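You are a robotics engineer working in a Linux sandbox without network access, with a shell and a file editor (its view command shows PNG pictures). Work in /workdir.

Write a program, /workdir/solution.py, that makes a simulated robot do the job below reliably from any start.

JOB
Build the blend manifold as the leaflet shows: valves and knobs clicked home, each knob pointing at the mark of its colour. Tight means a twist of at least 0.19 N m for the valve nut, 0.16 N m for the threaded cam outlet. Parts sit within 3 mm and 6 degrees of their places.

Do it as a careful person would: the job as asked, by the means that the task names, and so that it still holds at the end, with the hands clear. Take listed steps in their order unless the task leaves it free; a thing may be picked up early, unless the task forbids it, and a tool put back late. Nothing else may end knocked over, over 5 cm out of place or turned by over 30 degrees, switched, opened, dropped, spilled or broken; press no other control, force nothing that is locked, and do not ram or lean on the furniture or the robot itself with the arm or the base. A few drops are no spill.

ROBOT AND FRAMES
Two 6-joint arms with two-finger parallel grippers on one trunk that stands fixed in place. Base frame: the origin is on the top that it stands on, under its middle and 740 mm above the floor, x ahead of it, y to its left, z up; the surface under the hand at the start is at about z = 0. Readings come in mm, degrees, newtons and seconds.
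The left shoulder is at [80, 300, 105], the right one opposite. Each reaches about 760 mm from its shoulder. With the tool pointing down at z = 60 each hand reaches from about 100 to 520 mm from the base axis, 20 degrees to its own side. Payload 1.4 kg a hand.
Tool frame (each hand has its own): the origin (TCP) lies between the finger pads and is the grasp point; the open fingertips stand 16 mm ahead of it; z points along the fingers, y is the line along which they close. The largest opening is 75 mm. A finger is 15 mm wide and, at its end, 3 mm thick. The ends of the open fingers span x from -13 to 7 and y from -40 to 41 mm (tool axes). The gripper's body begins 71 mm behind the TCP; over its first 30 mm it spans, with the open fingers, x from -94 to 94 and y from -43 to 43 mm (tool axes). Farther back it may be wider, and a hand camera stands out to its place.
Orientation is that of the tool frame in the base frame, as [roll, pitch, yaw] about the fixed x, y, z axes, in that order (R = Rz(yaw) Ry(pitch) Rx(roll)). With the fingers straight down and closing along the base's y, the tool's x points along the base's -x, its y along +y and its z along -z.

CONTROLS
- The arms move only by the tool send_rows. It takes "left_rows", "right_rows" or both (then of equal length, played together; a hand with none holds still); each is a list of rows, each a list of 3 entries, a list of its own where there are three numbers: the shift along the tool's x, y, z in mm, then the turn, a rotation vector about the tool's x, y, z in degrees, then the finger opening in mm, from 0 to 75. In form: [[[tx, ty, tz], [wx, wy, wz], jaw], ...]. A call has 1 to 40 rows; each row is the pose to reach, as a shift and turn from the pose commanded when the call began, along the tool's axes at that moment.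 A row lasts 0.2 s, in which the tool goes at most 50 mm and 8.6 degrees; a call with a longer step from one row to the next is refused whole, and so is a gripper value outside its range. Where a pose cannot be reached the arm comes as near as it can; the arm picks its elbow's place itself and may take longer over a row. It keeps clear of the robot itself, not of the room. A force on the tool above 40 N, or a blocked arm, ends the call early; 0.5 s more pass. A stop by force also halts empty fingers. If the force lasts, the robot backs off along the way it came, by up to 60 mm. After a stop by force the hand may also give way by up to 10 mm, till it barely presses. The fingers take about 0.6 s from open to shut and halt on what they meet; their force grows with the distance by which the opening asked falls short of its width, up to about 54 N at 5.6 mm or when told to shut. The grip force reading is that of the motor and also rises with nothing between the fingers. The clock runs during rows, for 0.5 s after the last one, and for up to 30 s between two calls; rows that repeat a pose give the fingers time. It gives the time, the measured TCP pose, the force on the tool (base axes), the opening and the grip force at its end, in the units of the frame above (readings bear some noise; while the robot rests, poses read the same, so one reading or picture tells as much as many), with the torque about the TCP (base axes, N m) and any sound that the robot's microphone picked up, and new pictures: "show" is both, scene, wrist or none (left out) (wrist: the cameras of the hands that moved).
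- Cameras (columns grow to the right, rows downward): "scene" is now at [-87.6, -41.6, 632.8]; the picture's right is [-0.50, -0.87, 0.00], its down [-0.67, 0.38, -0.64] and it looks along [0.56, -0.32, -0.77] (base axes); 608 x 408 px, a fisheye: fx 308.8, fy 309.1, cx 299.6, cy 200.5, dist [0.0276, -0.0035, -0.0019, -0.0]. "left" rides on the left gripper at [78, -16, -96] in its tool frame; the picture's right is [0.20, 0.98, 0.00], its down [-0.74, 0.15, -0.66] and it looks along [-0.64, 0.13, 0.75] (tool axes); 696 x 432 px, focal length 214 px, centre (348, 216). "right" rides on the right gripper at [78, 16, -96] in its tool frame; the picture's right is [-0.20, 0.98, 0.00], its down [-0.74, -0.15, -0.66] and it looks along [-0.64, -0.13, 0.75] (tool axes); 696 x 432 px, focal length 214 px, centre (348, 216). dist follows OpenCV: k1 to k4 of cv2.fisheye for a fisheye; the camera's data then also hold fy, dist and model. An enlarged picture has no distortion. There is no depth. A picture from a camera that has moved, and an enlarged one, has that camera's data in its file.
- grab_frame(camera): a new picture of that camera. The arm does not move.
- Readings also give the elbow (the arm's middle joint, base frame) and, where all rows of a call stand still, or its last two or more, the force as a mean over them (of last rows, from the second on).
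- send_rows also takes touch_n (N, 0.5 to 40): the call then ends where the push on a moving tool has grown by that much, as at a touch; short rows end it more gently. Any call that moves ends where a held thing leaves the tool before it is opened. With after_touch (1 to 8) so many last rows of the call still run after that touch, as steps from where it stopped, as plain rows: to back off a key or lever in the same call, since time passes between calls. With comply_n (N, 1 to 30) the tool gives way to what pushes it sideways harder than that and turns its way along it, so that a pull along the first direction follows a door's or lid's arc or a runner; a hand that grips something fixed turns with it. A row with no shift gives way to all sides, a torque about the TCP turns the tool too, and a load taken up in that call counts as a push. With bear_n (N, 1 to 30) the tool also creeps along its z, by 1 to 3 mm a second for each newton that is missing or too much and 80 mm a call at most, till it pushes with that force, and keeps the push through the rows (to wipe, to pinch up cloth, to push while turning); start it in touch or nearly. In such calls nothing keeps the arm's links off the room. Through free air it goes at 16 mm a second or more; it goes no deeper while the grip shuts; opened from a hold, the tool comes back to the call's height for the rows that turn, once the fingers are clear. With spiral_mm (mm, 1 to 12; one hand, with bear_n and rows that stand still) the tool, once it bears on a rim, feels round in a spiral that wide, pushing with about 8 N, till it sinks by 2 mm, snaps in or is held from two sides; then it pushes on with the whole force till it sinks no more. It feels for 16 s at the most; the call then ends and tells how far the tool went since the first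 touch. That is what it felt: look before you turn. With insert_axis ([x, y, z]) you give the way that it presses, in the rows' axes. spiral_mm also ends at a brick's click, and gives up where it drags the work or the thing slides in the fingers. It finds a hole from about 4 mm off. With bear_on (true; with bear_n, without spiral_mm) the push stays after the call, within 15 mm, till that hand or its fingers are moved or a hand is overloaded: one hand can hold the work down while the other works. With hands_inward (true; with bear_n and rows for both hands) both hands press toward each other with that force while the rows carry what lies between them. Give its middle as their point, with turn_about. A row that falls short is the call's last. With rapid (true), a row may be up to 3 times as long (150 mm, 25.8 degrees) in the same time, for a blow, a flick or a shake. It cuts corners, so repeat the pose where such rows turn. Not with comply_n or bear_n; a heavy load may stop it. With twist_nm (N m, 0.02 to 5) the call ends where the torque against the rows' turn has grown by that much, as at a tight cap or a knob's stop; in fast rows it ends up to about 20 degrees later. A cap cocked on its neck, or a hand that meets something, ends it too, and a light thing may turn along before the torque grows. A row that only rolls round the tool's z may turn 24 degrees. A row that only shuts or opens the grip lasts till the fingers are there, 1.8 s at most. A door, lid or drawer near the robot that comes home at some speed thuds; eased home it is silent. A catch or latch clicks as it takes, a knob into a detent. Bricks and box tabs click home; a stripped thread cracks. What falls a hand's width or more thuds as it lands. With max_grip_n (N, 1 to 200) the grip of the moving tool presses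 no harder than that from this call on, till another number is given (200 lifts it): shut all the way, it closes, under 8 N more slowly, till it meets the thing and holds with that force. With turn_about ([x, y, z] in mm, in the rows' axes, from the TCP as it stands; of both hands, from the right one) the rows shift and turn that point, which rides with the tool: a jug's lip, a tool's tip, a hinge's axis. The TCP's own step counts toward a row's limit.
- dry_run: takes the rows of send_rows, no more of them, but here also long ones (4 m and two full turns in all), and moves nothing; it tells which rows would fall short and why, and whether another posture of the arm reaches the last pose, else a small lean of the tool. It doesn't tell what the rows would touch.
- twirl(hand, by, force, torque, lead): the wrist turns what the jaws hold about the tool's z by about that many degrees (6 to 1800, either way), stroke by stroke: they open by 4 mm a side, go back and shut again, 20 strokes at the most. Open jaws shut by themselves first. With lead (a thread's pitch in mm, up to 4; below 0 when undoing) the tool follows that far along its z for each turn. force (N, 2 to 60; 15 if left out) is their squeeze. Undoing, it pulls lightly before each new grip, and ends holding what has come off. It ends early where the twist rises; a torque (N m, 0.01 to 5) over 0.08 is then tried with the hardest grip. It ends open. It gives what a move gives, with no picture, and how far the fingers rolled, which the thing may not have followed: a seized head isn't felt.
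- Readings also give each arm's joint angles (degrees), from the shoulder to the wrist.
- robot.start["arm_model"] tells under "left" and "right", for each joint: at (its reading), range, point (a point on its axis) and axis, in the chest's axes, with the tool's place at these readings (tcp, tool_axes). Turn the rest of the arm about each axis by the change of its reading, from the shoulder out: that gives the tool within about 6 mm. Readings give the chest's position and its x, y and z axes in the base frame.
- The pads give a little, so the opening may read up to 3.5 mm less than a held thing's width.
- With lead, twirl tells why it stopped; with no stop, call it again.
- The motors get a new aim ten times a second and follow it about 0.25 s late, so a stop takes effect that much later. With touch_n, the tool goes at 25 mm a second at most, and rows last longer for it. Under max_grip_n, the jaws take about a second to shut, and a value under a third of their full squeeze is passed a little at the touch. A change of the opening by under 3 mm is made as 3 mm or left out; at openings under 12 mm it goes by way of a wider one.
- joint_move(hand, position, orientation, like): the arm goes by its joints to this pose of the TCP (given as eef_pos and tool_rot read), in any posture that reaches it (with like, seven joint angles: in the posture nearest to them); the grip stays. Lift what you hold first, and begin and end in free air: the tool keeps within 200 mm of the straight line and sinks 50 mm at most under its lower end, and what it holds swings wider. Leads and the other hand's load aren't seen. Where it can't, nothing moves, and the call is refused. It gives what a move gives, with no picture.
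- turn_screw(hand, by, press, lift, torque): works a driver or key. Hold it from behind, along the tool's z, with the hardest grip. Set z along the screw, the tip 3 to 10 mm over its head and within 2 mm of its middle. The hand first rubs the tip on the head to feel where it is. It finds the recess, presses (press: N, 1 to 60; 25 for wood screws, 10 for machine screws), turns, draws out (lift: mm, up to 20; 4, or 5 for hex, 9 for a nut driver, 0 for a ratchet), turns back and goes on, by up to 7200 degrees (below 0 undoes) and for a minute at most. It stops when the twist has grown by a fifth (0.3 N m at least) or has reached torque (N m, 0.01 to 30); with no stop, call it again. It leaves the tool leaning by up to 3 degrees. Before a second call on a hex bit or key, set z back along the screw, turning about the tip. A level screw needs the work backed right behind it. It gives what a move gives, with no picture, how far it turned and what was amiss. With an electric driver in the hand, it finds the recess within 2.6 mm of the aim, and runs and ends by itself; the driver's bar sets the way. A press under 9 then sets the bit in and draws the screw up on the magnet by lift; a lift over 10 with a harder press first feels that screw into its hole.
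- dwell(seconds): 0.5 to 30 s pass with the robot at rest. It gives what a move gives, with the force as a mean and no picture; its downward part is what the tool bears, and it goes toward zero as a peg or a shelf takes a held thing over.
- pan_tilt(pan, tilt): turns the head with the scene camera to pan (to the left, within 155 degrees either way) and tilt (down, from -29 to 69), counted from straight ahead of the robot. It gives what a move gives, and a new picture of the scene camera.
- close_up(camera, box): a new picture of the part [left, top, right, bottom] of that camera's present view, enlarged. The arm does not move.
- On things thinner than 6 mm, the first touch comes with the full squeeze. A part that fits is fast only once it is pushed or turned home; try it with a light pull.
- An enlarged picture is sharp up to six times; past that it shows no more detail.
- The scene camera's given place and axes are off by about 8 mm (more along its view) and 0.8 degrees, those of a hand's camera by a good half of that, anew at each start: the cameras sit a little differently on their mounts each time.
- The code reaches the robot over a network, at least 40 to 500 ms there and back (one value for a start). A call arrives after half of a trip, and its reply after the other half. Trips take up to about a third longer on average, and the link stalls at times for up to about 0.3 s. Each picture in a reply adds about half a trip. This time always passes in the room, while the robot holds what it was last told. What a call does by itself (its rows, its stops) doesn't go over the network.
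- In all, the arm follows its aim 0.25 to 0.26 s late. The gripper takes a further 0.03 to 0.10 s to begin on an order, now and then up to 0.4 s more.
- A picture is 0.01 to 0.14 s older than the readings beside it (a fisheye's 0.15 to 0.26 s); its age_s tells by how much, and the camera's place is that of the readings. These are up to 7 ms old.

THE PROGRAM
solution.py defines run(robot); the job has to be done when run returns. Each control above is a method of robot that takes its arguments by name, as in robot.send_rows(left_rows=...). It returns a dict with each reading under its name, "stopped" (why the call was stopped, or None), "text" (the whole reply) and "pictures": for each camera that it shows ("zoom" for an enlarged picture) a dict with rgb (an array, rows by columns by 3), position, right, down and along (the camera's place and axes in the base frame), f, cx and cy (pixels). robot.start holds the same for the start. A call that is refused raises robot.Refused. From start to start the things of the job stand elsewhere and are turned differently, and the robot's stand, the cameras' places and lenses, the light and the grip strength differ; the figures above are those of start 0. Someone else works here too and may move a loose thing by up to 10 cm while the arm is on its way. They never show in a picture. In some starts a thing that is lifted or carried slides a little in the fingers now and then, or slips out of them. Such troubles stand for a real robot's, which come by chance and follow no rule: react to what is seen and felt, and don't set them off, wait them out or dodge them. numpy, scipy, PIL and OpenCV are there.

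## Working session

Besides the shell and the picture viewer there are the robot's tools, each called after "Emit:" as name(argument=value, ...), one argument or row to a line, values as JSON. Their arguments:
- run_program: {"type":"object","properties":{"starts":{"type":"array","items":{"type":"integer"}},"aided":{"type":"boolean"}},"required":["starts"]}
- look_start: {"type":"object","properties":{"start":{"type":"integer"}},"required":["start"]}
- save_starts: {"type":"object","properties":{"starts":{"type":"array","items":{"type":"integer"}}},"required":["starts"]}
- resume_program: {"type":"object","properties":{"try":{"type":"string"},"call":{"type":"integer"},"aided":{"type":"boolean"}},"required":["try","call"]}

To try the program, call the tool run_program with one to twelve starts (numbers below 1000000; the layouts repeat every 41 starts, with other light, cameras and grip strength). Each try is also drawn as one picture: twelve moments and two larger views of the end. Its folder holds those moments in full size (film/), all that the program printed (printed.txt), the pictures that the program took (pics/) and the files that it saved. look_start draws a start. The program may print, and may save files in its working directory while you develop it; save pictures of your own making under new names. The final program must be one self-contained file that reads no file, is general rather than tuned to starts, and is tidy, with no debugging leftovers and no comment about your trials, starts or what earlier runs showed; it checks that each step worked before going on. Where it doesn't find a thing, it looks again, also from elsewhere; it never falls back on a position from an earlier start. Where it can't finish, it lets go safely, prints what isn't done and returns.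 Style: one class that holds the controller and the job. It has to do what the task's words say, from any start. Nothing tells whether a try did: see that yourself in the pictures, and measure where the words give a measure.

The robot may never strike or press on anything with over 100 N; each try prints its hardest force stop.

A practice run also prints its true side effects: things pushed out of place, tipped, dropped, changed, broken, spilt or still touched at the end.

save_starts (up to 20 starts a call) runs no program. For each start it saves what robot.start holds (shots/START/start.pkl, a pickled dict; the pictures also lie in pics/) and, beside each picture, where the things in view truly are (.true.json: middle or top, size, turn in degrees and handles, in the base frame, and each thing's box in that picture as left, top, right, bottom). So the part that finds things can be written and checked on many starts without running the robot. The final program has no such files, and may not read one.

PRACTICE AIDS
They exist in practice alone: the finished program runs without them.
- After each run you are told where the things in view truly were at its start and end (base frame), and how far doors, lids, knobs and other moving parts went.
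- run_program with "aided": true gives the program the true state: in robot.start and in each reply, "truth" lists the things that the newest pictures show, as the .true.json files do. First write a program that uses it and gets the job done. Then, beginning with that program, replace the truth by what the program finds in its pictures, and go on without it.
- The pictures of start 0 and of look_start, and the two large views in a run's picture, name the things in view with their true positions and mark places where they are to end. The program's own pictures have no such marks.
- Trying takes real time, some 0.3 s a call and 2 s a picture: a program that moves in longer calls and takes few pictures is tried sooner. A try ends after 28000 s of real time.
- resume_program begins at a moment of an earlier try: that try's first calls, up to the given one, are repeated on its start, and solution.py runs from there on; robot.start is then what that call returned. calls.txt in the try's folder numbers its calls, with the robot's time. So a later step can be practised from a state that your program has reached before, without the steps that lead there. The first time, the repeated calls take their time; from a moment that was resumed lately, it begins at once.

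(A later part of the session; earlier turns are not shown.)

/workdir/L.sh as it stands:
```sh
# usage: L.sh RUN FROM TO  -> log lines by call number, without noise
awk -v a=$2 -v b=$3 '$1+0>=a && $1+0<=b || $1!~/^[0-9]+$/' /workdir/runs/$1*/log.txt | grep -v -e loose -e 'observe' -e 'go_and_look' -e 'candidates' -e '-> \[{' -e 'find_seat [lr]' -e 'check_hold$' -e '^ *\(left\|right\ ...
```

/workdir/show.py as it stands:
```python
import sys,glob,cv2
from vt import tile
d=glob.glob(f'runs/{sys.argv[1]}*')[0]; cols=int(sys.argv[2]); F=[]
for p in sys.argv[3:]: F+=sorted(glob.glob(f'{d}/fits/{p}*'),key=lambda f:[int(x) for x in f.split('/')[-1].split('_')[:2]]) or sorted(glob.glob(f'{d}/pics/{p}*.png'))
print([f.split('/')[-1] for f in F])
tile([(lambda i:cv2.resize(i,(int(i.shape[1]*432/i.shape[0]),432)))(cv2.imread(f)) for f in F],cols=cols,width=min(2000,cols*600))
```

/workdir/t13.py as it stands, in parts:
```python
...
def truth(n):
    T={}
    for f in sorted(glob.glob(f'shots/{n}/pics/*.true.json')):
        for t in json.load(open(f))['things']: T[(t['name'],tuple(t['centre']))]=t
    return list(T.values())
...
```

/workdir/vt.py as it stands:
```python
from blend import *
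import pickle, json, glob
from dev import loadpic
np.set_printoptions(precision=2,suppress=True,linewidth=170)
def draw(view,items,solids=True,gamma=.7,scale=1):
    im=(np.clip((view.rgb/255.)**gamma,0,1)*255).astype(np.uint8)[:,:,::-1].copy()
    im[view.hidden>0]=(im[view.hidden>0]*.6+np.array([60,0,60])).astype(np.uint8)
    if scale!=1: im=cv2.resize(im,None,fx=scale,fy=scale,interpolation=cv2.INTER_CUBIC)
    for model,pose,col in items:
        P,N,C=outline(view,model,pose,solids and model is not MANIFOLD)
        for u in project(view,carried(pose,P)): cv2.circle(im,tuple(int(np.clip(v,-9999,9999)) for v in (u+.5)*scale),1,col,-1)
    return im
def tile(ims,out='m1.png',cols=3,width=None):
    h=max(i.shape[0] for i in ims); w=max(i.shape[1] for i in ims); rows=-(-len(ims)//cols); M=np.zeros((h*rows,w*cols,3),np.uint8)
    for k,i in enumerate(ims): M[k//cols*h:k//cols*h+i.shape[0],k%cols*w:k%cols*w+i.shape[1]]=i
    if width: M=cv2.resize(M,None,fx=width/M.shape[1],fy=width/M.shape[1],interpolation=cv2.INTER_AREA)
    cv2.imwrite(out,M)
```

```bash
cd /workdir && sh L.sh 037_start0 293 428 150 | grep -v -e File -e save -e '~~~' -e raise -e ratio | grep -v 'match_part s0.[0-4]' | awk '!($1>322 && $1<362)'
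```

```text
 293 fit 0293_112_other examine s0.98 n 81 [ 0.1 -37.8 70.2] t0 h-178 d [ 0.1 -0.3 0.2] [0.1 0. 1.9]
 293 fit 0293_113_other examine s0.48 n 40 [ -0. -39.6 75.6] t0 h179 d [ 0.1 -0.3 -5.9] [ 0.1 0.1 -1.4]
 293 -> {kind=valve pose=[ 302.3 -238.8 70.2] t0 h-178}
 293 === STEP 6 ('nut', 112.5) t 577.5 real 543
 293 attempt 6
 293 bring nut 112.50 None
 293 plan {kind=nut pose=[ 243.8 -502.1 9.9] t0 h0} 112.50
 293 -> {hand=right hold=[ 0.1 0. 11.3] t170 h-180 stage=None cost=1.00}
 293 inspect {kind=nut pose=[ 243.8 -502.1 9.9] t0 h0} right
 294 . r 8 [ 272.7 -514.3 82.8] t5 r-75 F [-0.5, 1.2, -1.0] Tz 0.06 w 35.5 
 295 sight_board {name=right}
 295 fit 0295_114_other sight_board s0.21 n 67 [266.5 87.7 -2.2] t0 h-2 d [-2.9 -3.1 -2.2] [-0.5 0. 0.1]
 296 fit 0296_115_nut match_part s0.67 n 98 [ 241.7 -504.7 11.7] t0 h-2 d [-0.9 -0.7 2.7] [ 0.1 -0. -1.6]
 296 -> {kind=nut pose=[ 241.7 -504.7 11.7] t0 h0}
 296 plan {kind=nut pose=[ 241.7 -504.7 11.7] t0 h0} 112.50
 296 -> {hand=right hold=[ 0.1 0. 11.3] t170 h-180 stage=None cost=1.00}
 296 pick {kind=nut pose=[ 241.7 -504.7 11.7] t0 h0} right [ 0.1 0. 11.3] t170 h-180
 296 grip {kind=nut pose=[ 241.7 -504.7 11.7] t0 h0} right [ 0.1 0. 11.3] t170 h-180
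 297 . r 22 [ 246.7 -487.8 61.9] t8 r76 F [1.0, -1.0, -0.3] Tz 0.02 w 59.5 
 298 . r 4 [ 244.7 -502.7 58.5] t10 r97 F [1.3, -1.2, 1.3] Tz -0.01 w 59.5 
 299 fit 0299_117_nut grip s0.70 n 103 [ 242.7 -505.8 11.5] t0 h0 d [-0.9 -0.4 -0. ] [-0.1 0.1 0.1]
 299 settle right [ 244.3 -504.8 38.7] t170 h-150
 300 . r 3 [ 245.4 -504.4 39.7] t10 r97 F [0.2, -0.5, 0.1] Tz -0.01 w 59.5 
 301 . r 10 {'touch_n': 7} [ 245.4 -505.1 23.7] t10 r97 F [-0.7, 0.4, 0.6] Tz 0.03 w 59.5 
 302 . r 3 {'max_grip_n': 200} [ 245.6 -504.8 22.8] t10 r97 F [-0.9, 1.2, 0.3] Tz 0.02 w 40.6 
 302 -> 59.40
 303 . r 4 [ 246.2 -506.3 55.6] t10 r97 F [-1.2, 0.3, -2.3] Tz -0.03 w 40.6 
 304 fit 0304_118_nut check_hold s0.75 n 82 [ 2.2 0.7 -12.5] t2 h180 d [ 0.1 0.7 -0.2] [-0.2 2.2 0. ]
 304 insert 112.50
 305 . r 22 [ 339. -167.5 153.2] t6 r13 F [-2.4, -1.1, -1.5] Tz -0.04 w 40.6 
 306 . r 7 [299.5 -90.3 146.9] t7 r-6 F [0.5, 0.3, 0.6] Tz -0.02 w 40.6 
 307 fit 0307_119_nut check_hold s0.95 n 103 [ 1.4 0.7 -12.3] t1 h-180 d [-0.3 -0. 0.3] [-0.3 -0.5 0. ]
 308 fit 0308_120_man find_seat s0.88 n 122 [ 301.5 -199.6 -0.6] t0 h1 d [-0.4 1.4 -0.6] [0.2 0.1 0. ]
 308 settle right [300. -89.1 120.2] t172 h44 0.70
 309 . r 4 [299.8 -90. 121.8] t8 r-6 F [1.4, 1.8, 1.1] Tz -0.01 w 40.6 
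 310 . r 2 [300.3 -88.7 121.7] t8 r-6 F [1.2, -0.2, 0.6] Tz 0.02 w 40.6 
 311 . r 24 {'touch_n': 7} [300.1 -88.8 79.6] t8 r-5 F [-0.4, 1.6, 1.4] Tz -0.05 w 40.0 STOP24: touch
 312 . r 4 {'touch_n': 12} [299.8 -89.4 78.9] t9 r-5 F [0.9, 2.7, 11.3] Tz 0.05 w 40.0 
 313 . r 2 [300.2 -89.1 79.2] t9 r-5 F [-2.8, 0.3, 1.1] Tz 0.04 w 40.0 
 313 let_go right 59.40
 314 . r 3 [299.9 -88.7 79.7] t9 r-5 F [-0.4, 0.2, 0.5] Tz 0.03 w 59.0 
 315 . r 5 [299.7 -88.1 113.1] t9 r-5 F [-0.3, -0.8, -0.7] Tz 0.0 w 59.0 
 315 examine nut 112.50
 316 . r 5 [ 306. -129.7 189. ] t24 r-25 F [0.2, 0.3, 0.0] Tz -0.01 w 59.0 
 317 fit 0317_121_man find_seat s0.85 n 82 [ 300.4 -200.7 -0.7] t0 h0 d [-1.5 0.3 -0.7] [-0.1 0. -0.2]
 318 fit 0318_122_nut examine s0.57 n 84 [ 1.9 112.7 64.6] t0 h-177 d [-0.1 -0.4 4.6] [-0.4 0.1 3. ]
 318 fit 0318_123_nut examine s0.68 n 100 [ 0.7 111.5 66.7] t1 h-179 d [-0.3 -0.2 0.7] [-0.7 -0.8 1.3]
 318 fit 0318_124_nut examine s0.75 n 110 [ -0.8 110.4 68.9] t1 h180 d [-0.9 -0.1 -3.1] [ 0.1 -0.8 -0.2]
 318 -> {kind=nut pose=[300.1 -90.6 68.9] t1 h-180}
 318 screw {kind=nut pose=[300.1 -90.6 68.9] t1 h-180} 112.50
 318 plan_stroke {kind=nut pose=[300.1 -90.6 68.9] t1 h-180} 112.50
 318 -> [right [ 0. 0. 11.] t180 h0 <(51,)>]
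 319 . r 10 [299.7 -87.1 113. ] t0 r-70 F [-0.9, -0.4, 0.5] Tz 0.01 w 59.0 
 320 fit 0320_125_man find_seat s0.87 n 120 [ 301. -199.6 0.2] t0 h1 d [-0.9 1.4 0.2] [0.1 0. 0.1]
 320 settle right [299.8 -87.2 93.4] t180 h-62
 321 . r 3 [299. -87.6 94.3] t0 r-70 F [0.3, 1.1, 0.4] Tz -0.01 w 59.0 
 322 . r 10 {'touch_n': 7} [299.8 -87.5 78.4] t0 r-70 F [-1.1, 0.5, -0.1] Tz -0.08 w 59.0 
 322 settle right [299.8 -87.2 77.4] t180 h-62
 362 . r 2 [300.4 -87.7 71. ] t0 r-51 F [-0.2, -1.8, 0.4] Tz 0.17 w 40.1 
 363 . r 2 [300.3 -87.6 71.5] t0 r-48 F [0.0, -3.6, 0.7] Tz 0.18 w 40.1 
 364 . r 2 [300.7 -87.5 71.5] t0 r-47 F [-0.1, -2.7, -0.6] Tz 0.27 w 40.1 
 365 . r 2 [300.6 -87.8 71.3] t0 r-44 F [-0.7, -3.3, -0.1] Tz 0.27 w 40.1 
 366 . r 2 [300.2 -87.5 71.3] t0 r-43 F [-1.0, -2.7, 0.8] Tz 0.27 w 40.1 
 367 . r 2 [301.2 -88. 71.6] t0 r-41 F [2.1, 2.5, 1.4] Tz 0.36 w 40.1 
 368 . r 2 [301. -88.1 71.4] t0 r-39 F [-0.2, -2.6, -0.2] Tz 0.39 w 40.1 
 369 . r 2 [300.1 -87.5 71. ] t0 r-38 F [-0.8, -3.2, 0.6] Tz 0.37 w 40.1 
 370 . r 2 [300.8 -87.8 71.3] t0 r-36 F [0.7, -1.1, -0.3] Tz 0.41 w 40.1 
 371 . r 2 [300.6 -88.1 70.9] t0 r-34 F [2.1, 1.0, 1.8] Tz 0.42 w 40.1 
 372 . r 2 [300.7 -88.1 71.2] t0 r-32 F [3.2, 0.6, 1.9] Tz 0.39 w 40.1 
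 373 . r 2 [301.1 -88.6 71.4] t0 r-32 F [-2.4, -3.1, -0.4] Tz 0.86 w 40.1 
 374 . r 3 [299.4 -87.1 71.1] t0 r-28 F [-0.6, -0.2, -0.2] Tz 0.03 w 57.1 
 375 . r 4 [298.4 -86.3 104.1] t0 r-27 F [-0.2, 0.6, -1.0] Tz 0.04 w 57.1 
 375 examine nut 112.50
 376 . r 5 [ 280.9 -116.7 208.6] t24 r-15 F [0.8, 1.1, 1.7] Tz 0.0 w 57.1 
 377 fit 0377_126_man find_seat s0.92 n 97 [ 302. -201.1 -0.9] t0 h0 d [ 0.1 -0.1 -0.9] [-0.1 -0.1 -0.3]
 378 fit 0378_127_nut examine s0.80 n 117 [ -1. 111.2 62.6] t1 h177 d [-1. -1.3 2.6] [-0.5 0.4 -2.5]
 378 fit 0378_128_nut examine s0.83 n 122 [ -1.4 110.8 63.4] t0 h177 d [-0.3 -0.6 -2.6] [-0.2 -0.3 -3. ]
 378 fit 0378_129_nut examine s0.35 n 52 [ -1.3 111.1 70.7] t0 h-178 d [-0.2 -0.3 -1.3] [ 0.1 -0.1 1.9]
 378 -> {kind=nut pose=[299.4 -90.2 63.4] t0 h178}
 378 SETBACK the nut is not screwed home
 378 Setback: the nut is not screwed home.
 378 recover
 379 . r 3 [ 281.3 -116.9 209.5] t24 r-15 F [-1.8, -0.9, -1.2] Tz 0.01 w 69.0 
 380 . r 4 [ 276.9 -113.5 245.7] t24 r-13 F [-0.7, -1.7, -2.1] Tz 0.04 w 69.0 
 380 attempt 6
 380 examine nut 112.50
 381 . r 5 [218.5 -50.3 171.8] t13 r-5 F [0.1, 0.1, 1.6] Tz -0.02 w 69.0 
 382 fit 0382_130_man find_seat s0.96 n 119 [ 301.6 -199.6 -0.1] t1 h0 d [-0.3 1.4 -0.1] [ 0.4 0.4 -0.2]
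 383 fit 0383_131_nut examine s0.76 n 111 [ -1. 112.3 61.6] t1 h179 d [-1. -0.2 1.6] [-0.1 0.6 -1.2]
 383 fit 0383_132_nut examine s0.77 n 113 [ -1.9 112.1 62.6] t0 h179 d [ 0.5 -0.3 -3.4] [ 0.2 -0.1 -0.7]
 383 fit 0383_133_nut examine s0.39 n 57 [ -2.3 112.1 70.9] t0 h-179 d [ 0.1 -0.3 -1.1] [ 0. -0. 1.4]
 383 -> {kind=nut pose=[299. -88.9 62.6] t0 h180}
 383 screw {kind=nut pose=[299. -88.9 62.6] t0 h180} 112.50
 383 plan_stroke {kind=nut pose=[299. -88.9 62.6] t0 h180} 112.50
 383 -> [right [ 0. 0. 11.] t180 h0 <(51,)>]
 384 . r 9 [301. -91.1 106.8] t0 r-70 F [-0.9, -0.6, -0.7] Tz -0.02 w 57.1 
 385 fit 0385_134_man find_seat s0.89 n 117 [ 301.1 -199.8 -0.2] t0 h1 d [-0.8 1.2 -0.2] [0.1 0. 0. ]
 385 settle right [300. -87.4 87. ] t180 h-62
 386 . r 3 [299.5 -87.7 88.1] t0 r-70 F [1.0, 0.0, 1.7] Tz -0.01 w 57.1 
 387 . r 10 {'touch_n': 7} [300. -87.1 72.6] t0 r-70 F [0.8, -0.3, 1.6] Tz 0.0 w 57.1 
 387 settle right [300. -87.4 71. ] t180 h-62
 388 . r 2 [300.6 -87.3 72. ] t0 r-70 F [-0.2, -0.3, 0.8] Tz 0.0 w 57.1 
 389 . r 3 {'max_grip_n': 200} [301.2 -87.4 71.9] t0 r-70 F [-1.7, -0.6, 0.0] Tz -0.03 w 40.6 
 390 . r 40 {'twist_nm': 0.15} [314.2 -63. 69.1] t7 r-22 F [-0.4, 0.6, 0.7] Tz 0.01 w 0.0 STOP20: the held thing left the tool; the comm 
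 391 . r 2 [312. -66.8 69. ] t6 r-20 F [3.4, 7.2, 1.9] Tz 0.0 w 0.0 
 392 . r 2 [312.2 -68.4 69.1] t6 r-18 F [3.7, 11.8, 2.3] Tz 0.02 w 0.0 
 393 . r 2 [311.8 -69.2 69.4] t6 r-16 F [9.4, 17.2, 3.6] Tz 0.0 w 0.0 
 394 . r 2 [311.2 -71.2 68.2] t5 r-14 F [7.0, 21.1, 1.3] Tz 0.01 w 0.0 
 395 . r 2 [318.5 -60.2 68.3] t8 r-12 F [0.1, 0.2, 1.0] Tz -0.03 w 0.0 STOP2: the arm was blocked (hand on something 
 396 . r 2 [313.3 -68.1 68.5] t5 r-11 F [2.2, 4.7, -2.8] Tz 0.0 w 0.0 
 397 . r 2 [313.5 -69.6 68.2] t6 r-9 F [7.7, 14.9, 2.5] Tz -0.01 w 0.0 
 398 . r 2 [312.5 -70.7 68.5] t5 r-7 F [9.2, 18.6, 0.8] Tz -0.01 w 0.0 
 399 . r 2 [322.5 -57.6 67.6] t9 r-5 F [0.8, 0.8, 1.1] Tz 0.0 w 0.0 STOP2: the arm was blocked (hand on something 
 400 SETBACK send_rows was refused: row 1 steps farther than a row can; nothing moved
 400 Setback: send_rows was refused: row 1 steps farther than a row can; nothing moved.
 400 recover
 401 . r 3 [314.9 -65.9 68.2] t7 r-5 F [0.9, 3.1, 1.1] Tz 0.03 w 11.9 
 402 . r 4 [311.9 -71.8 101.5] t5 r-6 F [-0.1, 0.0, -1.2] Tz -0.01 w 12.1 
 402 attempt 6
 402 examine nut 112.50
 403 . r 8 [272.9 -83.4 206.1] t28 r23 F [2.0, 1.2, 1.8] Tz 0.04 w 12.1 
 404 fit 0404_135_man find_seat s0.98 n 157 [ 300.2 -200.8 -0.2] t1 h0 d [-1.7 0.2 -0.2] [ 0.2 0.5 -0.1]
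 405 fit 0405_136_nut examine s0.76 n 111 [ -1. 112.3 61.7] t1 h-180 d [-1. -0.2 1.7] [0.1 0.6 0. ]
 405 fit 0405_137_nut examine s0.82 n 120 [ -1.7 112.2 62.7] t0 h178 d [ 0.1 0.9 -3.3] [ 0.1 0.1 -1.7]
 405 fit 0405_138_nut examine s0.38 n 56 [ -2.2 111.7 71.9] t0 h179 d [-0.4 0.4 -0.1] [ 0.3 -0.2 -0.8]
 405 -> {kind=nut pose=[299.2 -88.8 62.7] t0 h179}
 405 screw {kind=nut pose=[299.2 -88.8 62.7] t0 h179} 112.50
 405 plan_stroke {kind=nut pose=[299.2 -88.8 62.7] t0 h179} 112.50
 405 -> [right [ 0. 0. 11.] t180 h0 <(51,)>]
 406 . r 16 [301.3 -89.5 108.1] t0 r-70 F [-1.7, -1.9, -2.2] Tz -0.02 w 57.1 
 407 fit 0407_139_man find_seat s0.85 n 111 [ 300.9 -199.5 0.2] t0 h1 d [-1. 1.5 0.2] [ 0. -0. 0.2]
 407 settle right [299.5 -87. 87.2] t180 h-62
 408 . r 3 [298.7 -87.5 89.7] t1 r-71 F [-0.4, -0.5, 0.1] Tz -0.04 w 57.1 
 409 . r 10 {'touch_n': 7} [299.8 -86.3 73. ] t1 r-71 F [0.3, -0.4, 1.3] Tz -0.04 w 57.1 
 409 settle right [299.5 -87. 71.2] t180 h-62
 410 . r 2 [299.6 -86.5 71.7] t1 r-71 F [0.1, -0.6, 1.3] Tz -0.01 w 57.1 
 411 . r 3 {'max_grip_n': 200} [300.5 -86. 70. ] t0 r-71 F [1.4, 1.9, 0.3] Tz -0.12 w 40.8 
 412 . r 40 {'twist_nm': 0.15} [301. -86.7 70.3] t0 r-70 F [1.1, 1.9, 2.1] Tz -0.22 w 40.6 STOP4: the torque grew by the amount asked; th 
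 413 . r 2 [300. -86.9 70.1] t0 r-69 F [-0.8, -1.4, 0.3] Tz 0.1 w 40.6 
 414 . r 2 [300.5 -86.9 70.8] t0 r-68 F [-1.0, -3.4, 0.0] Tz 0.39 w 40.6 
 415 . r 2 [299.9 -85.4 70.6] t0 r-64 F [-1.1, -2.6, 0.1] Tz 0.14 w 40.0 
 416 . r 2 [300.3 -86.3 70.6] t0 r-63 F [-0.9, -1.6, -0.7] Tz 0.4 w 40.0 
 417 . r 2 [300.8 -86. 70.7] t0 r-62 F [-1.6, -2.2, -0.6] Tz 0.64 w 39.8 
 418 . r 3 [298. -86.8 71.2] t0 r-58 F [-1.4, -0.7, -0.3] Tz 0.02 w 57.8 
 419 . r 4 [298.5 -88.5 104.6] t0 r-58 F [0.2, 0.4, -1.2] Tz 0.02 w 57.8 
 419 examine nut 112.50
 420 . r 4 [ 270.8 -148.1 169.2] t10 r-71 F [1.7, 1.2, 1.3] Tz -0.04 w 57.8 
 421 fit 0421_140_man find_seat s0.96 n 145 [ 301. -200.4 -0.1] t0 h0 d [-0.9 0.6 -0.1] [ 0.2 0.1 -0.1]
 422 fit 0422_141_nut examine s0.73 n 107 [ -0.1 111.7 61.1] t1 h180 d [-0.1 -0.8 1.1] [-1. -0.5 -0.4]
 422 fit 0422_142_nut examine s0.80 n 117 [ -0.1 110.4 62.8] t0 h-177 d [-0.2 -0.5 -3.2] [0.2 0.4 3.2]
 422 fit 0422_143_nut examine s0.27 n 39 [ -0.8 110.4 70.7] t0 h180 d [ 0.3 -0.2 -1.3] [ 0.1 -0.1 -0.1]
 422 -> {kind=nut pose=[300.8 -90.6 62.8] t0 h-176}
 422 === STEP 7 ('nut', 37.5) t 855.5 real 849
 422 attempt 7
 422 bring nut 37.50 None
 422 plan {kind=nut pose=[ 339.1 -434.5 9.9] t0 h0} 37.50
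 422 -> {hand=right hold=[ 0.1 0. 11.3] t170 h-180 stage=None cost=1.24}
 422 inspect {kind=nut pose=[ 339.1 -434.5 9.9] t0 h0} right
 423 . r 12 [ 339.9 -373.8 78.8] t20 r-69 F [0.2, 0.1, 0.5] Tz 0.02 w 57.8 
 424 sight_board {name=right}
 424 fit 0424_144_other sight_board s0.58 n 235 [249.1 104. -1.9] t1 h-4 d [-4.5 -3.6 -1.9] [-0.9 -0.5 1. ]
 425 fit 0425_145_nut match_part s0.67 n 98 [ 337.8 -433.8 10.7] t0 h0 d [-0.6 -0.3 1.7] [ 0.1 -0.3 0.4]
 425 -> {kind=nut pose=[ 337.8 -433.8 10.7] t0 h0}
 425 plan {kind=nut pose=[ 337.8 -433.8 10.7] t0 h0} 37.50
 425 -> {hand=right hold=[ 0.1 0. 11.3] t170 h-180 stage=None cost=1.24}
 425 pick {kind=nut pose=[ 337.8 -433.8 10.7] t0 h0} right [ 0.1 0. 11.3] t170 h-180
 425 grip {kind=nut pose=[ 337.8 -433.8 10.7] t0 h0} right [ 0.1 0. 11.3] t170 h-180
 426 . r 23 [ 336.9 -422.8 57.2] t9 r84 F [-1.0, -0.1, -0.9] Tz -0.03 w 57.8 
 427 . r 2 [ 338.8 -431.1 56.6] t10 r90 F [0.9, -0.6, -0.1] Tz 0.02 w 57.8 
 428 fit 0428_147_nut grip s0.10 n 13 [ 336.1 -455. 13.3] t0 h0 d [-1.2 1. 0.2] [ 0. -0. 0.1]
 428 SETBACK the nut is no longer where it was
 428 Setback: the nut is no longer where it was.
 428 recover
blend.Setback: a step has failed again and again
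```

```bash
cd /workdir && python show.py 037_start0 3 0378 0428 0456 0623 0231
```

```text
['0378_127_nut.jpg', '0378_128_nut.jpg', '0378_129_nut.jpg', '0428_147_nut.jpg', '0456_151_nut.jpg', '0623_169_nut.jpg', '0231_85_valve.jpg']
```

View /workdir/m1.png

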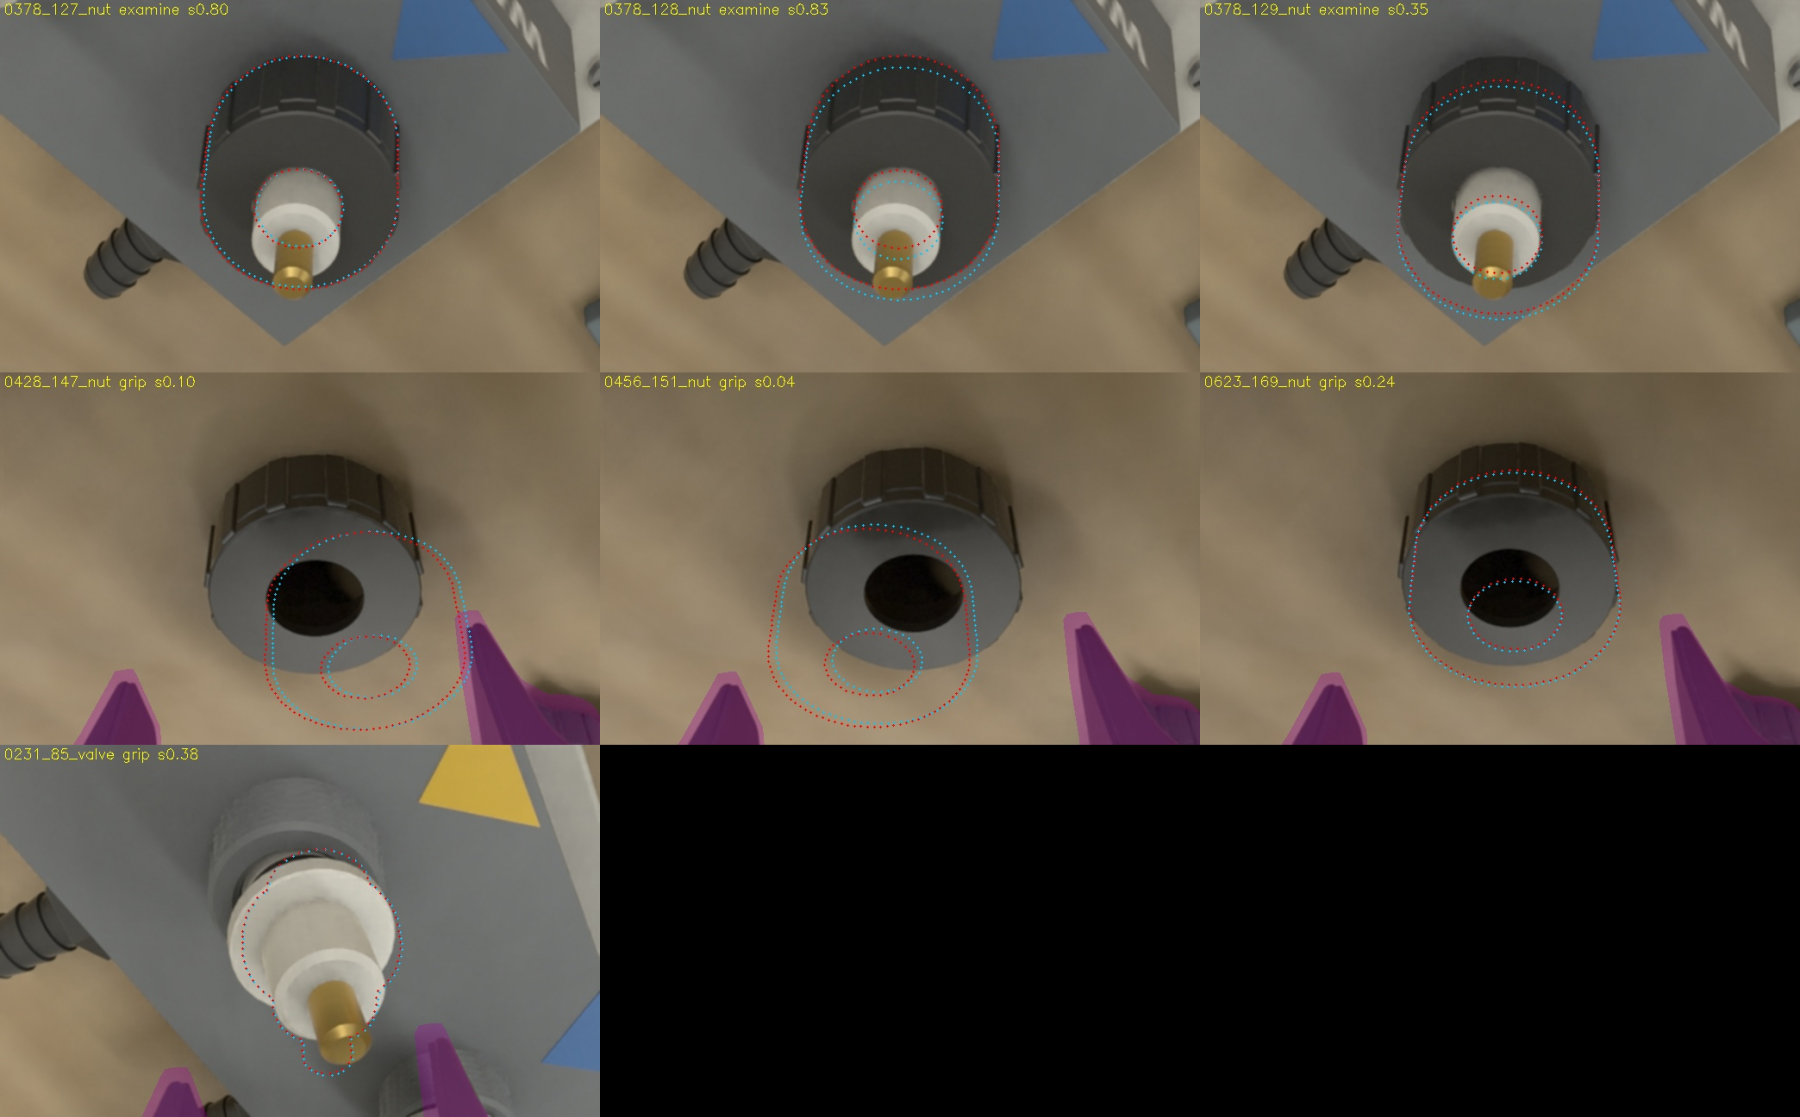

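```bash
cd /workdir && sh L.sh 037_start5 168 201 150 | grep -v -e File -e save -e '~~~' -e raise -e ratio | grep -v 'match_part s0.[0-6]' | tail -32;  sh L.sh 037_start5 279 286 150 | grep -v -e File -e save -e '~~~' -e raise -e ratio | grep -v 'match_part s0.[0-6]' | tail -14; python -c "
import t13
print([(x['name'],x['size']) for x in t13.truth(0) if 'nut' in x['name'] or 'knob' in x['name'] or 'outlet' in x['name']])"; python show.py 037_start5 3 0194 0196 0283 0285
```

```text
 187 . l 3 [140.1 -0.9 29.6] t39 r-66 F [0.3, 1.1, 0.1] Tz -0.06 w 35.4 
 188 . l 4 [140.8 -2.3 64.4] t39 r-66 F [0.2, -0.4, -1.4] Tz -0.02 w 35.4 
 188 -> {kind=valve pose=[140. 0. 12.] t72 h-135}
 188 plan {kind=valve pose=[140. 0. 12.] t72 h-135} 112.50
 188 -> {hand=right hold=[-1.9 0. 14.4] t150 h-0 stage=None cost=3.91}
 188 inspect {kind=valve pose=[140. 0. 12.] t72 h-135} right
 189 . l 12 [168.3 91.4 202.7] t15 r1 F [1.3, -0.6, -0.6] Tz 0.0 w 35.4 
 190 . l 23 [ 33.3 529.2 206.8] t15 r1 F [0.9, -2.5, -2.5] Tz -0.01 w 35.4 
 191 . l 13 [-280. 587.2 183.2] t21 r1 F [2.8, -3.9, -2.7] Tz -0.03 w 35.4 
 192 . r 20 [ 210.3 -478.6 204.1] t15 r2 F [1.8, -2.0, 2.3] Tz 0.02 w 33.6 
 193 . r 20 [169.7 11.6 99.4] t12 r6 F [-1.2, -2.4, -0.3] Tz -0.04 w 33.6 
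 194 sight_board {name=right}
 194 fit 0194_64_other sight_board s0.48 n 143 [301.5 74. 0.8] t1 h-13 d [-6. -6.1 0.8] [-0. -0.6 -2. ]
 195 fit 0195_66_valve match_part s0.89 n 94 [143.9 3.2 15.4] t73 h-130 d [-0.1 -0.8 1.4] [ -4.9 -16.7 -1.8]
 195 fit 0195_68_valve match_part s0.71 n 75 [143.9 4.3 12.9] t75 h-130 d [-1.2 0.4 0.9] [-5.2 3.1 2.1]
 195 -> {kind=valve pose=[143.9 3.2 15.4] t73 h-130}
 195 plan {kind=valve pose=[143.9 3.2 15.4] t73 h-130} 112.50
 195 -> {hand=right hold=[-1.9 0. 14.4] t150 h-0 stage=None cost=3.01}
 195 pick {kind=valve pose=[143.9 3.2 15.4] t73 h-130} right [-1.9 0. 14.4] t150 h-0
 195 grip {kind=valve pose=[143.9 3.2 15.4] t73 h-130} right [-1.9 0. 14.4] t150 h-0
 196 . r 8 [135.4 -5.4 59.8] t43 r28 F [-0.1, 0.2, -0.2] Tz 0.01 w 33.6 
 197 fit 0197_69_valve grip s0.70 n 44 [145.2 3.3 18. ] t73 h-130 d [-1.5 -0.4 1.1] [-0.2 0. 0.1]
 197 settle right [138. -5.4 43.1] t137 h50
 198 . r 3 [136.8 -4.6 44.3] t43 r28 F [-0.5, 0.8, 1.3] Tz -0.01 w 33.6 
 199 . r 10 {'touch_n': 7} [137.2 -5.1 27.1] t43 r28 F [-0.4, 0.0, 2.4] Tz -0.01 w 33.6 
 200 . r 3 {'max_grip_n': 200} [137.3 -4.6 27.1] t43 r28 F [0.7, -1.0, -0.3] Tz 0.02 w 26.4 
 200 SETBACK the fingers did not shut on the valve
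 200 Setback: the fingers did not shut on the valve.
 200 recover
 201 . r 3 [137.4 -5.2 26.9] t43 r28 F [0.1, 1.9, 0.1] Tz -0.01 w 38.4 
blend.Setback: a step has failed again and again

 281 -> {hand=right hold=[-1.9 0. 14.4] t150 h-0 stage=None cost=3.05}
 281 pick {kind=valve pose=[140.4 7.1 15. ] t74 h-131} right [-1.9 0. 14.4] t150 h-0
 281 grip {kind=valve pose=[140.4 7.1 15. ] t74 h-131} right [-1.9 0. 14.4] t150 h-0
 282 . r 8 [132.2 -0.2 59.1] t43 r30 F [-0.3, 0.0, 0.1] Tz 0.07 w 35.5 
 283 fit 0283_101_valve grip s0.59 n 37 [142.4 7.5 17.9] t74 h-131 d [-1.8 -0.7 0.6] [-0.2 -0. 0.1]
 283 settle right [135. -1.2 42.9] t136 h49
 284 . r 3 [134.3 -0.3 43.5] t44 r30 F [0.8, 0.8, 0.8] Tz -0.01 w 35.5 
 285 . r 10 {'touch_n': 7} [134.5 0.1 26.9] t44 r30 F [0.1, -0.3, 0.9] Tz 0.02 w 35.5 
 286 . r 3 {'max_grip_n': 200} [134.5 0.4 26.5] t44 r30 F [0.1, 1.0, 0.7] Tz 0.03 w 26.6 
 286 SETBACK the fingers did not shut on the valve
 286 Setback: the fingers did not shut on the valve.
 286 recover
blend.Setback: a step has failed again and again

[('valve nut', [42.0, 42.0, 18.0]), ('blue knob', [32.0, 41.0, 19.0]), ('valve nut', [42.0, 42.0, 18.0]), ('yellow knob', [32.0, 41.0, 19.0]), ('valve nut', [42.0, 42.0, 18.0]), ('green knob', [32.0, 41.0, 19.0]), ('threaded cam outlet', [34.0, 29.0, 50.0])]
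['0194_64_other.jpg', '0283_101_valve.jpg']
```

```bash
cd /workdir && python show.py 037_start5 2 0195_66 0197 0283; sh L.sh 037_start5 168 187 150 | grep -v -e File -e save -e '~~~' -e raise -e ratio | grep -v 'match_part s0.[0-6]' | grep -v '\. [lr] '; grep -h -A3 'man \[' runs/037_start5/log.txt | tail -4 | cut -c1-200
```

```text
['0195_66_valve.jpg', '0197_69_valve.jpg', '0283_101_valve.jpg']
 173 sight_board {name=left}
 173 fit 0173_56_other sight_board s0.74 n 375 [303. 79.7 -4.1] t0 h-11 d [ 4.5 -1.7 -4.1] [ 0.3 0.3 -0.1]
 174 fit 0174_58_valve match_part s0.85 n 105 [324.6 258.5 13.5] t99 h-113 d [ 1. 1.2 -0.5] [-7.2 9.5 0.8]
 174 fit 0174_59_valve match_part s0.97 n 120 [325.9 259.4 10.2] t110 h-110 d [ 0.4 0.3 -1.3] [ 4.6 0.5 -5.9]
 174 -> {kind=valve pose=[325.9 259.4 10.2] t110 h-110}
 174 plan {kind=valve pose=[325.9 259.4 10.2] t110 h-110} 112.50
 174 -> {hand=left hold=[5.6 0. 8.9] t70 h-180 stage=[140. 0. 12.] t72 h-135 cost=9.89}
 174 pick {kind=valve pose=[325.9 259.4 10.2] t110 h-110} left [5.6 0. 8.9] t70 h-180
 174 grip {kind=valve pose=[325.9 259.4 10.2] t110 h-110} left [5.6 0. 8.9] t70 h-180
 176 fit 0176_61_valve grip s0.99 n 89 [327.4 257.9 11.9] t110 h-110 d [-0.7 0.2 1.6] [0.3 0.2 0.1]
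 176 settle left [325.5 252.6 36.8] t180 h70
 179 -> 35.40
 181 fit 0181_62_valve check_hold s0.90 n 57 [11.4 -0.4 -3.8] t1 h-180 d [ 0.9 -0.4 -1.6] [-0.4 -1. 0. ]
 181 set_down [140. 0. 12.] t72 h-135
 183 fit 0183_63_valve check_hold s0.32 n 20 [11.7 -0.4 -3.2] t1 h-180 d [0.3 0. 0.5] [-0.1 0.2 0. ]
 186 let_go left 35.40
blend.Setback: a step has failed again and again

  78       man [ 355.7 -260.6    0. ] t0 h-1 
        left [ 0.5   1.54  1.99  0.31 -0.11  0.22  0.96  1.05 -2.63 -2.    0.66 -1.03  0.   -0.07  0.2  -0.11  0.1   0.  ] 
        right [ 0.12  2.62 -2.19  0.25  0.32  0.28 -0.86 -0.58 -1.34 -1.12  0.01 -2.33  0.   -0.02  0.21  0.07  0.17  0.  ] 
        scene [ 3.71 -5.32 -8.99  0.27 -0.15  1.07  0.    0.    0.    0.    0.    0.    0.    0.    0.    0.    0.    0.  ]
```

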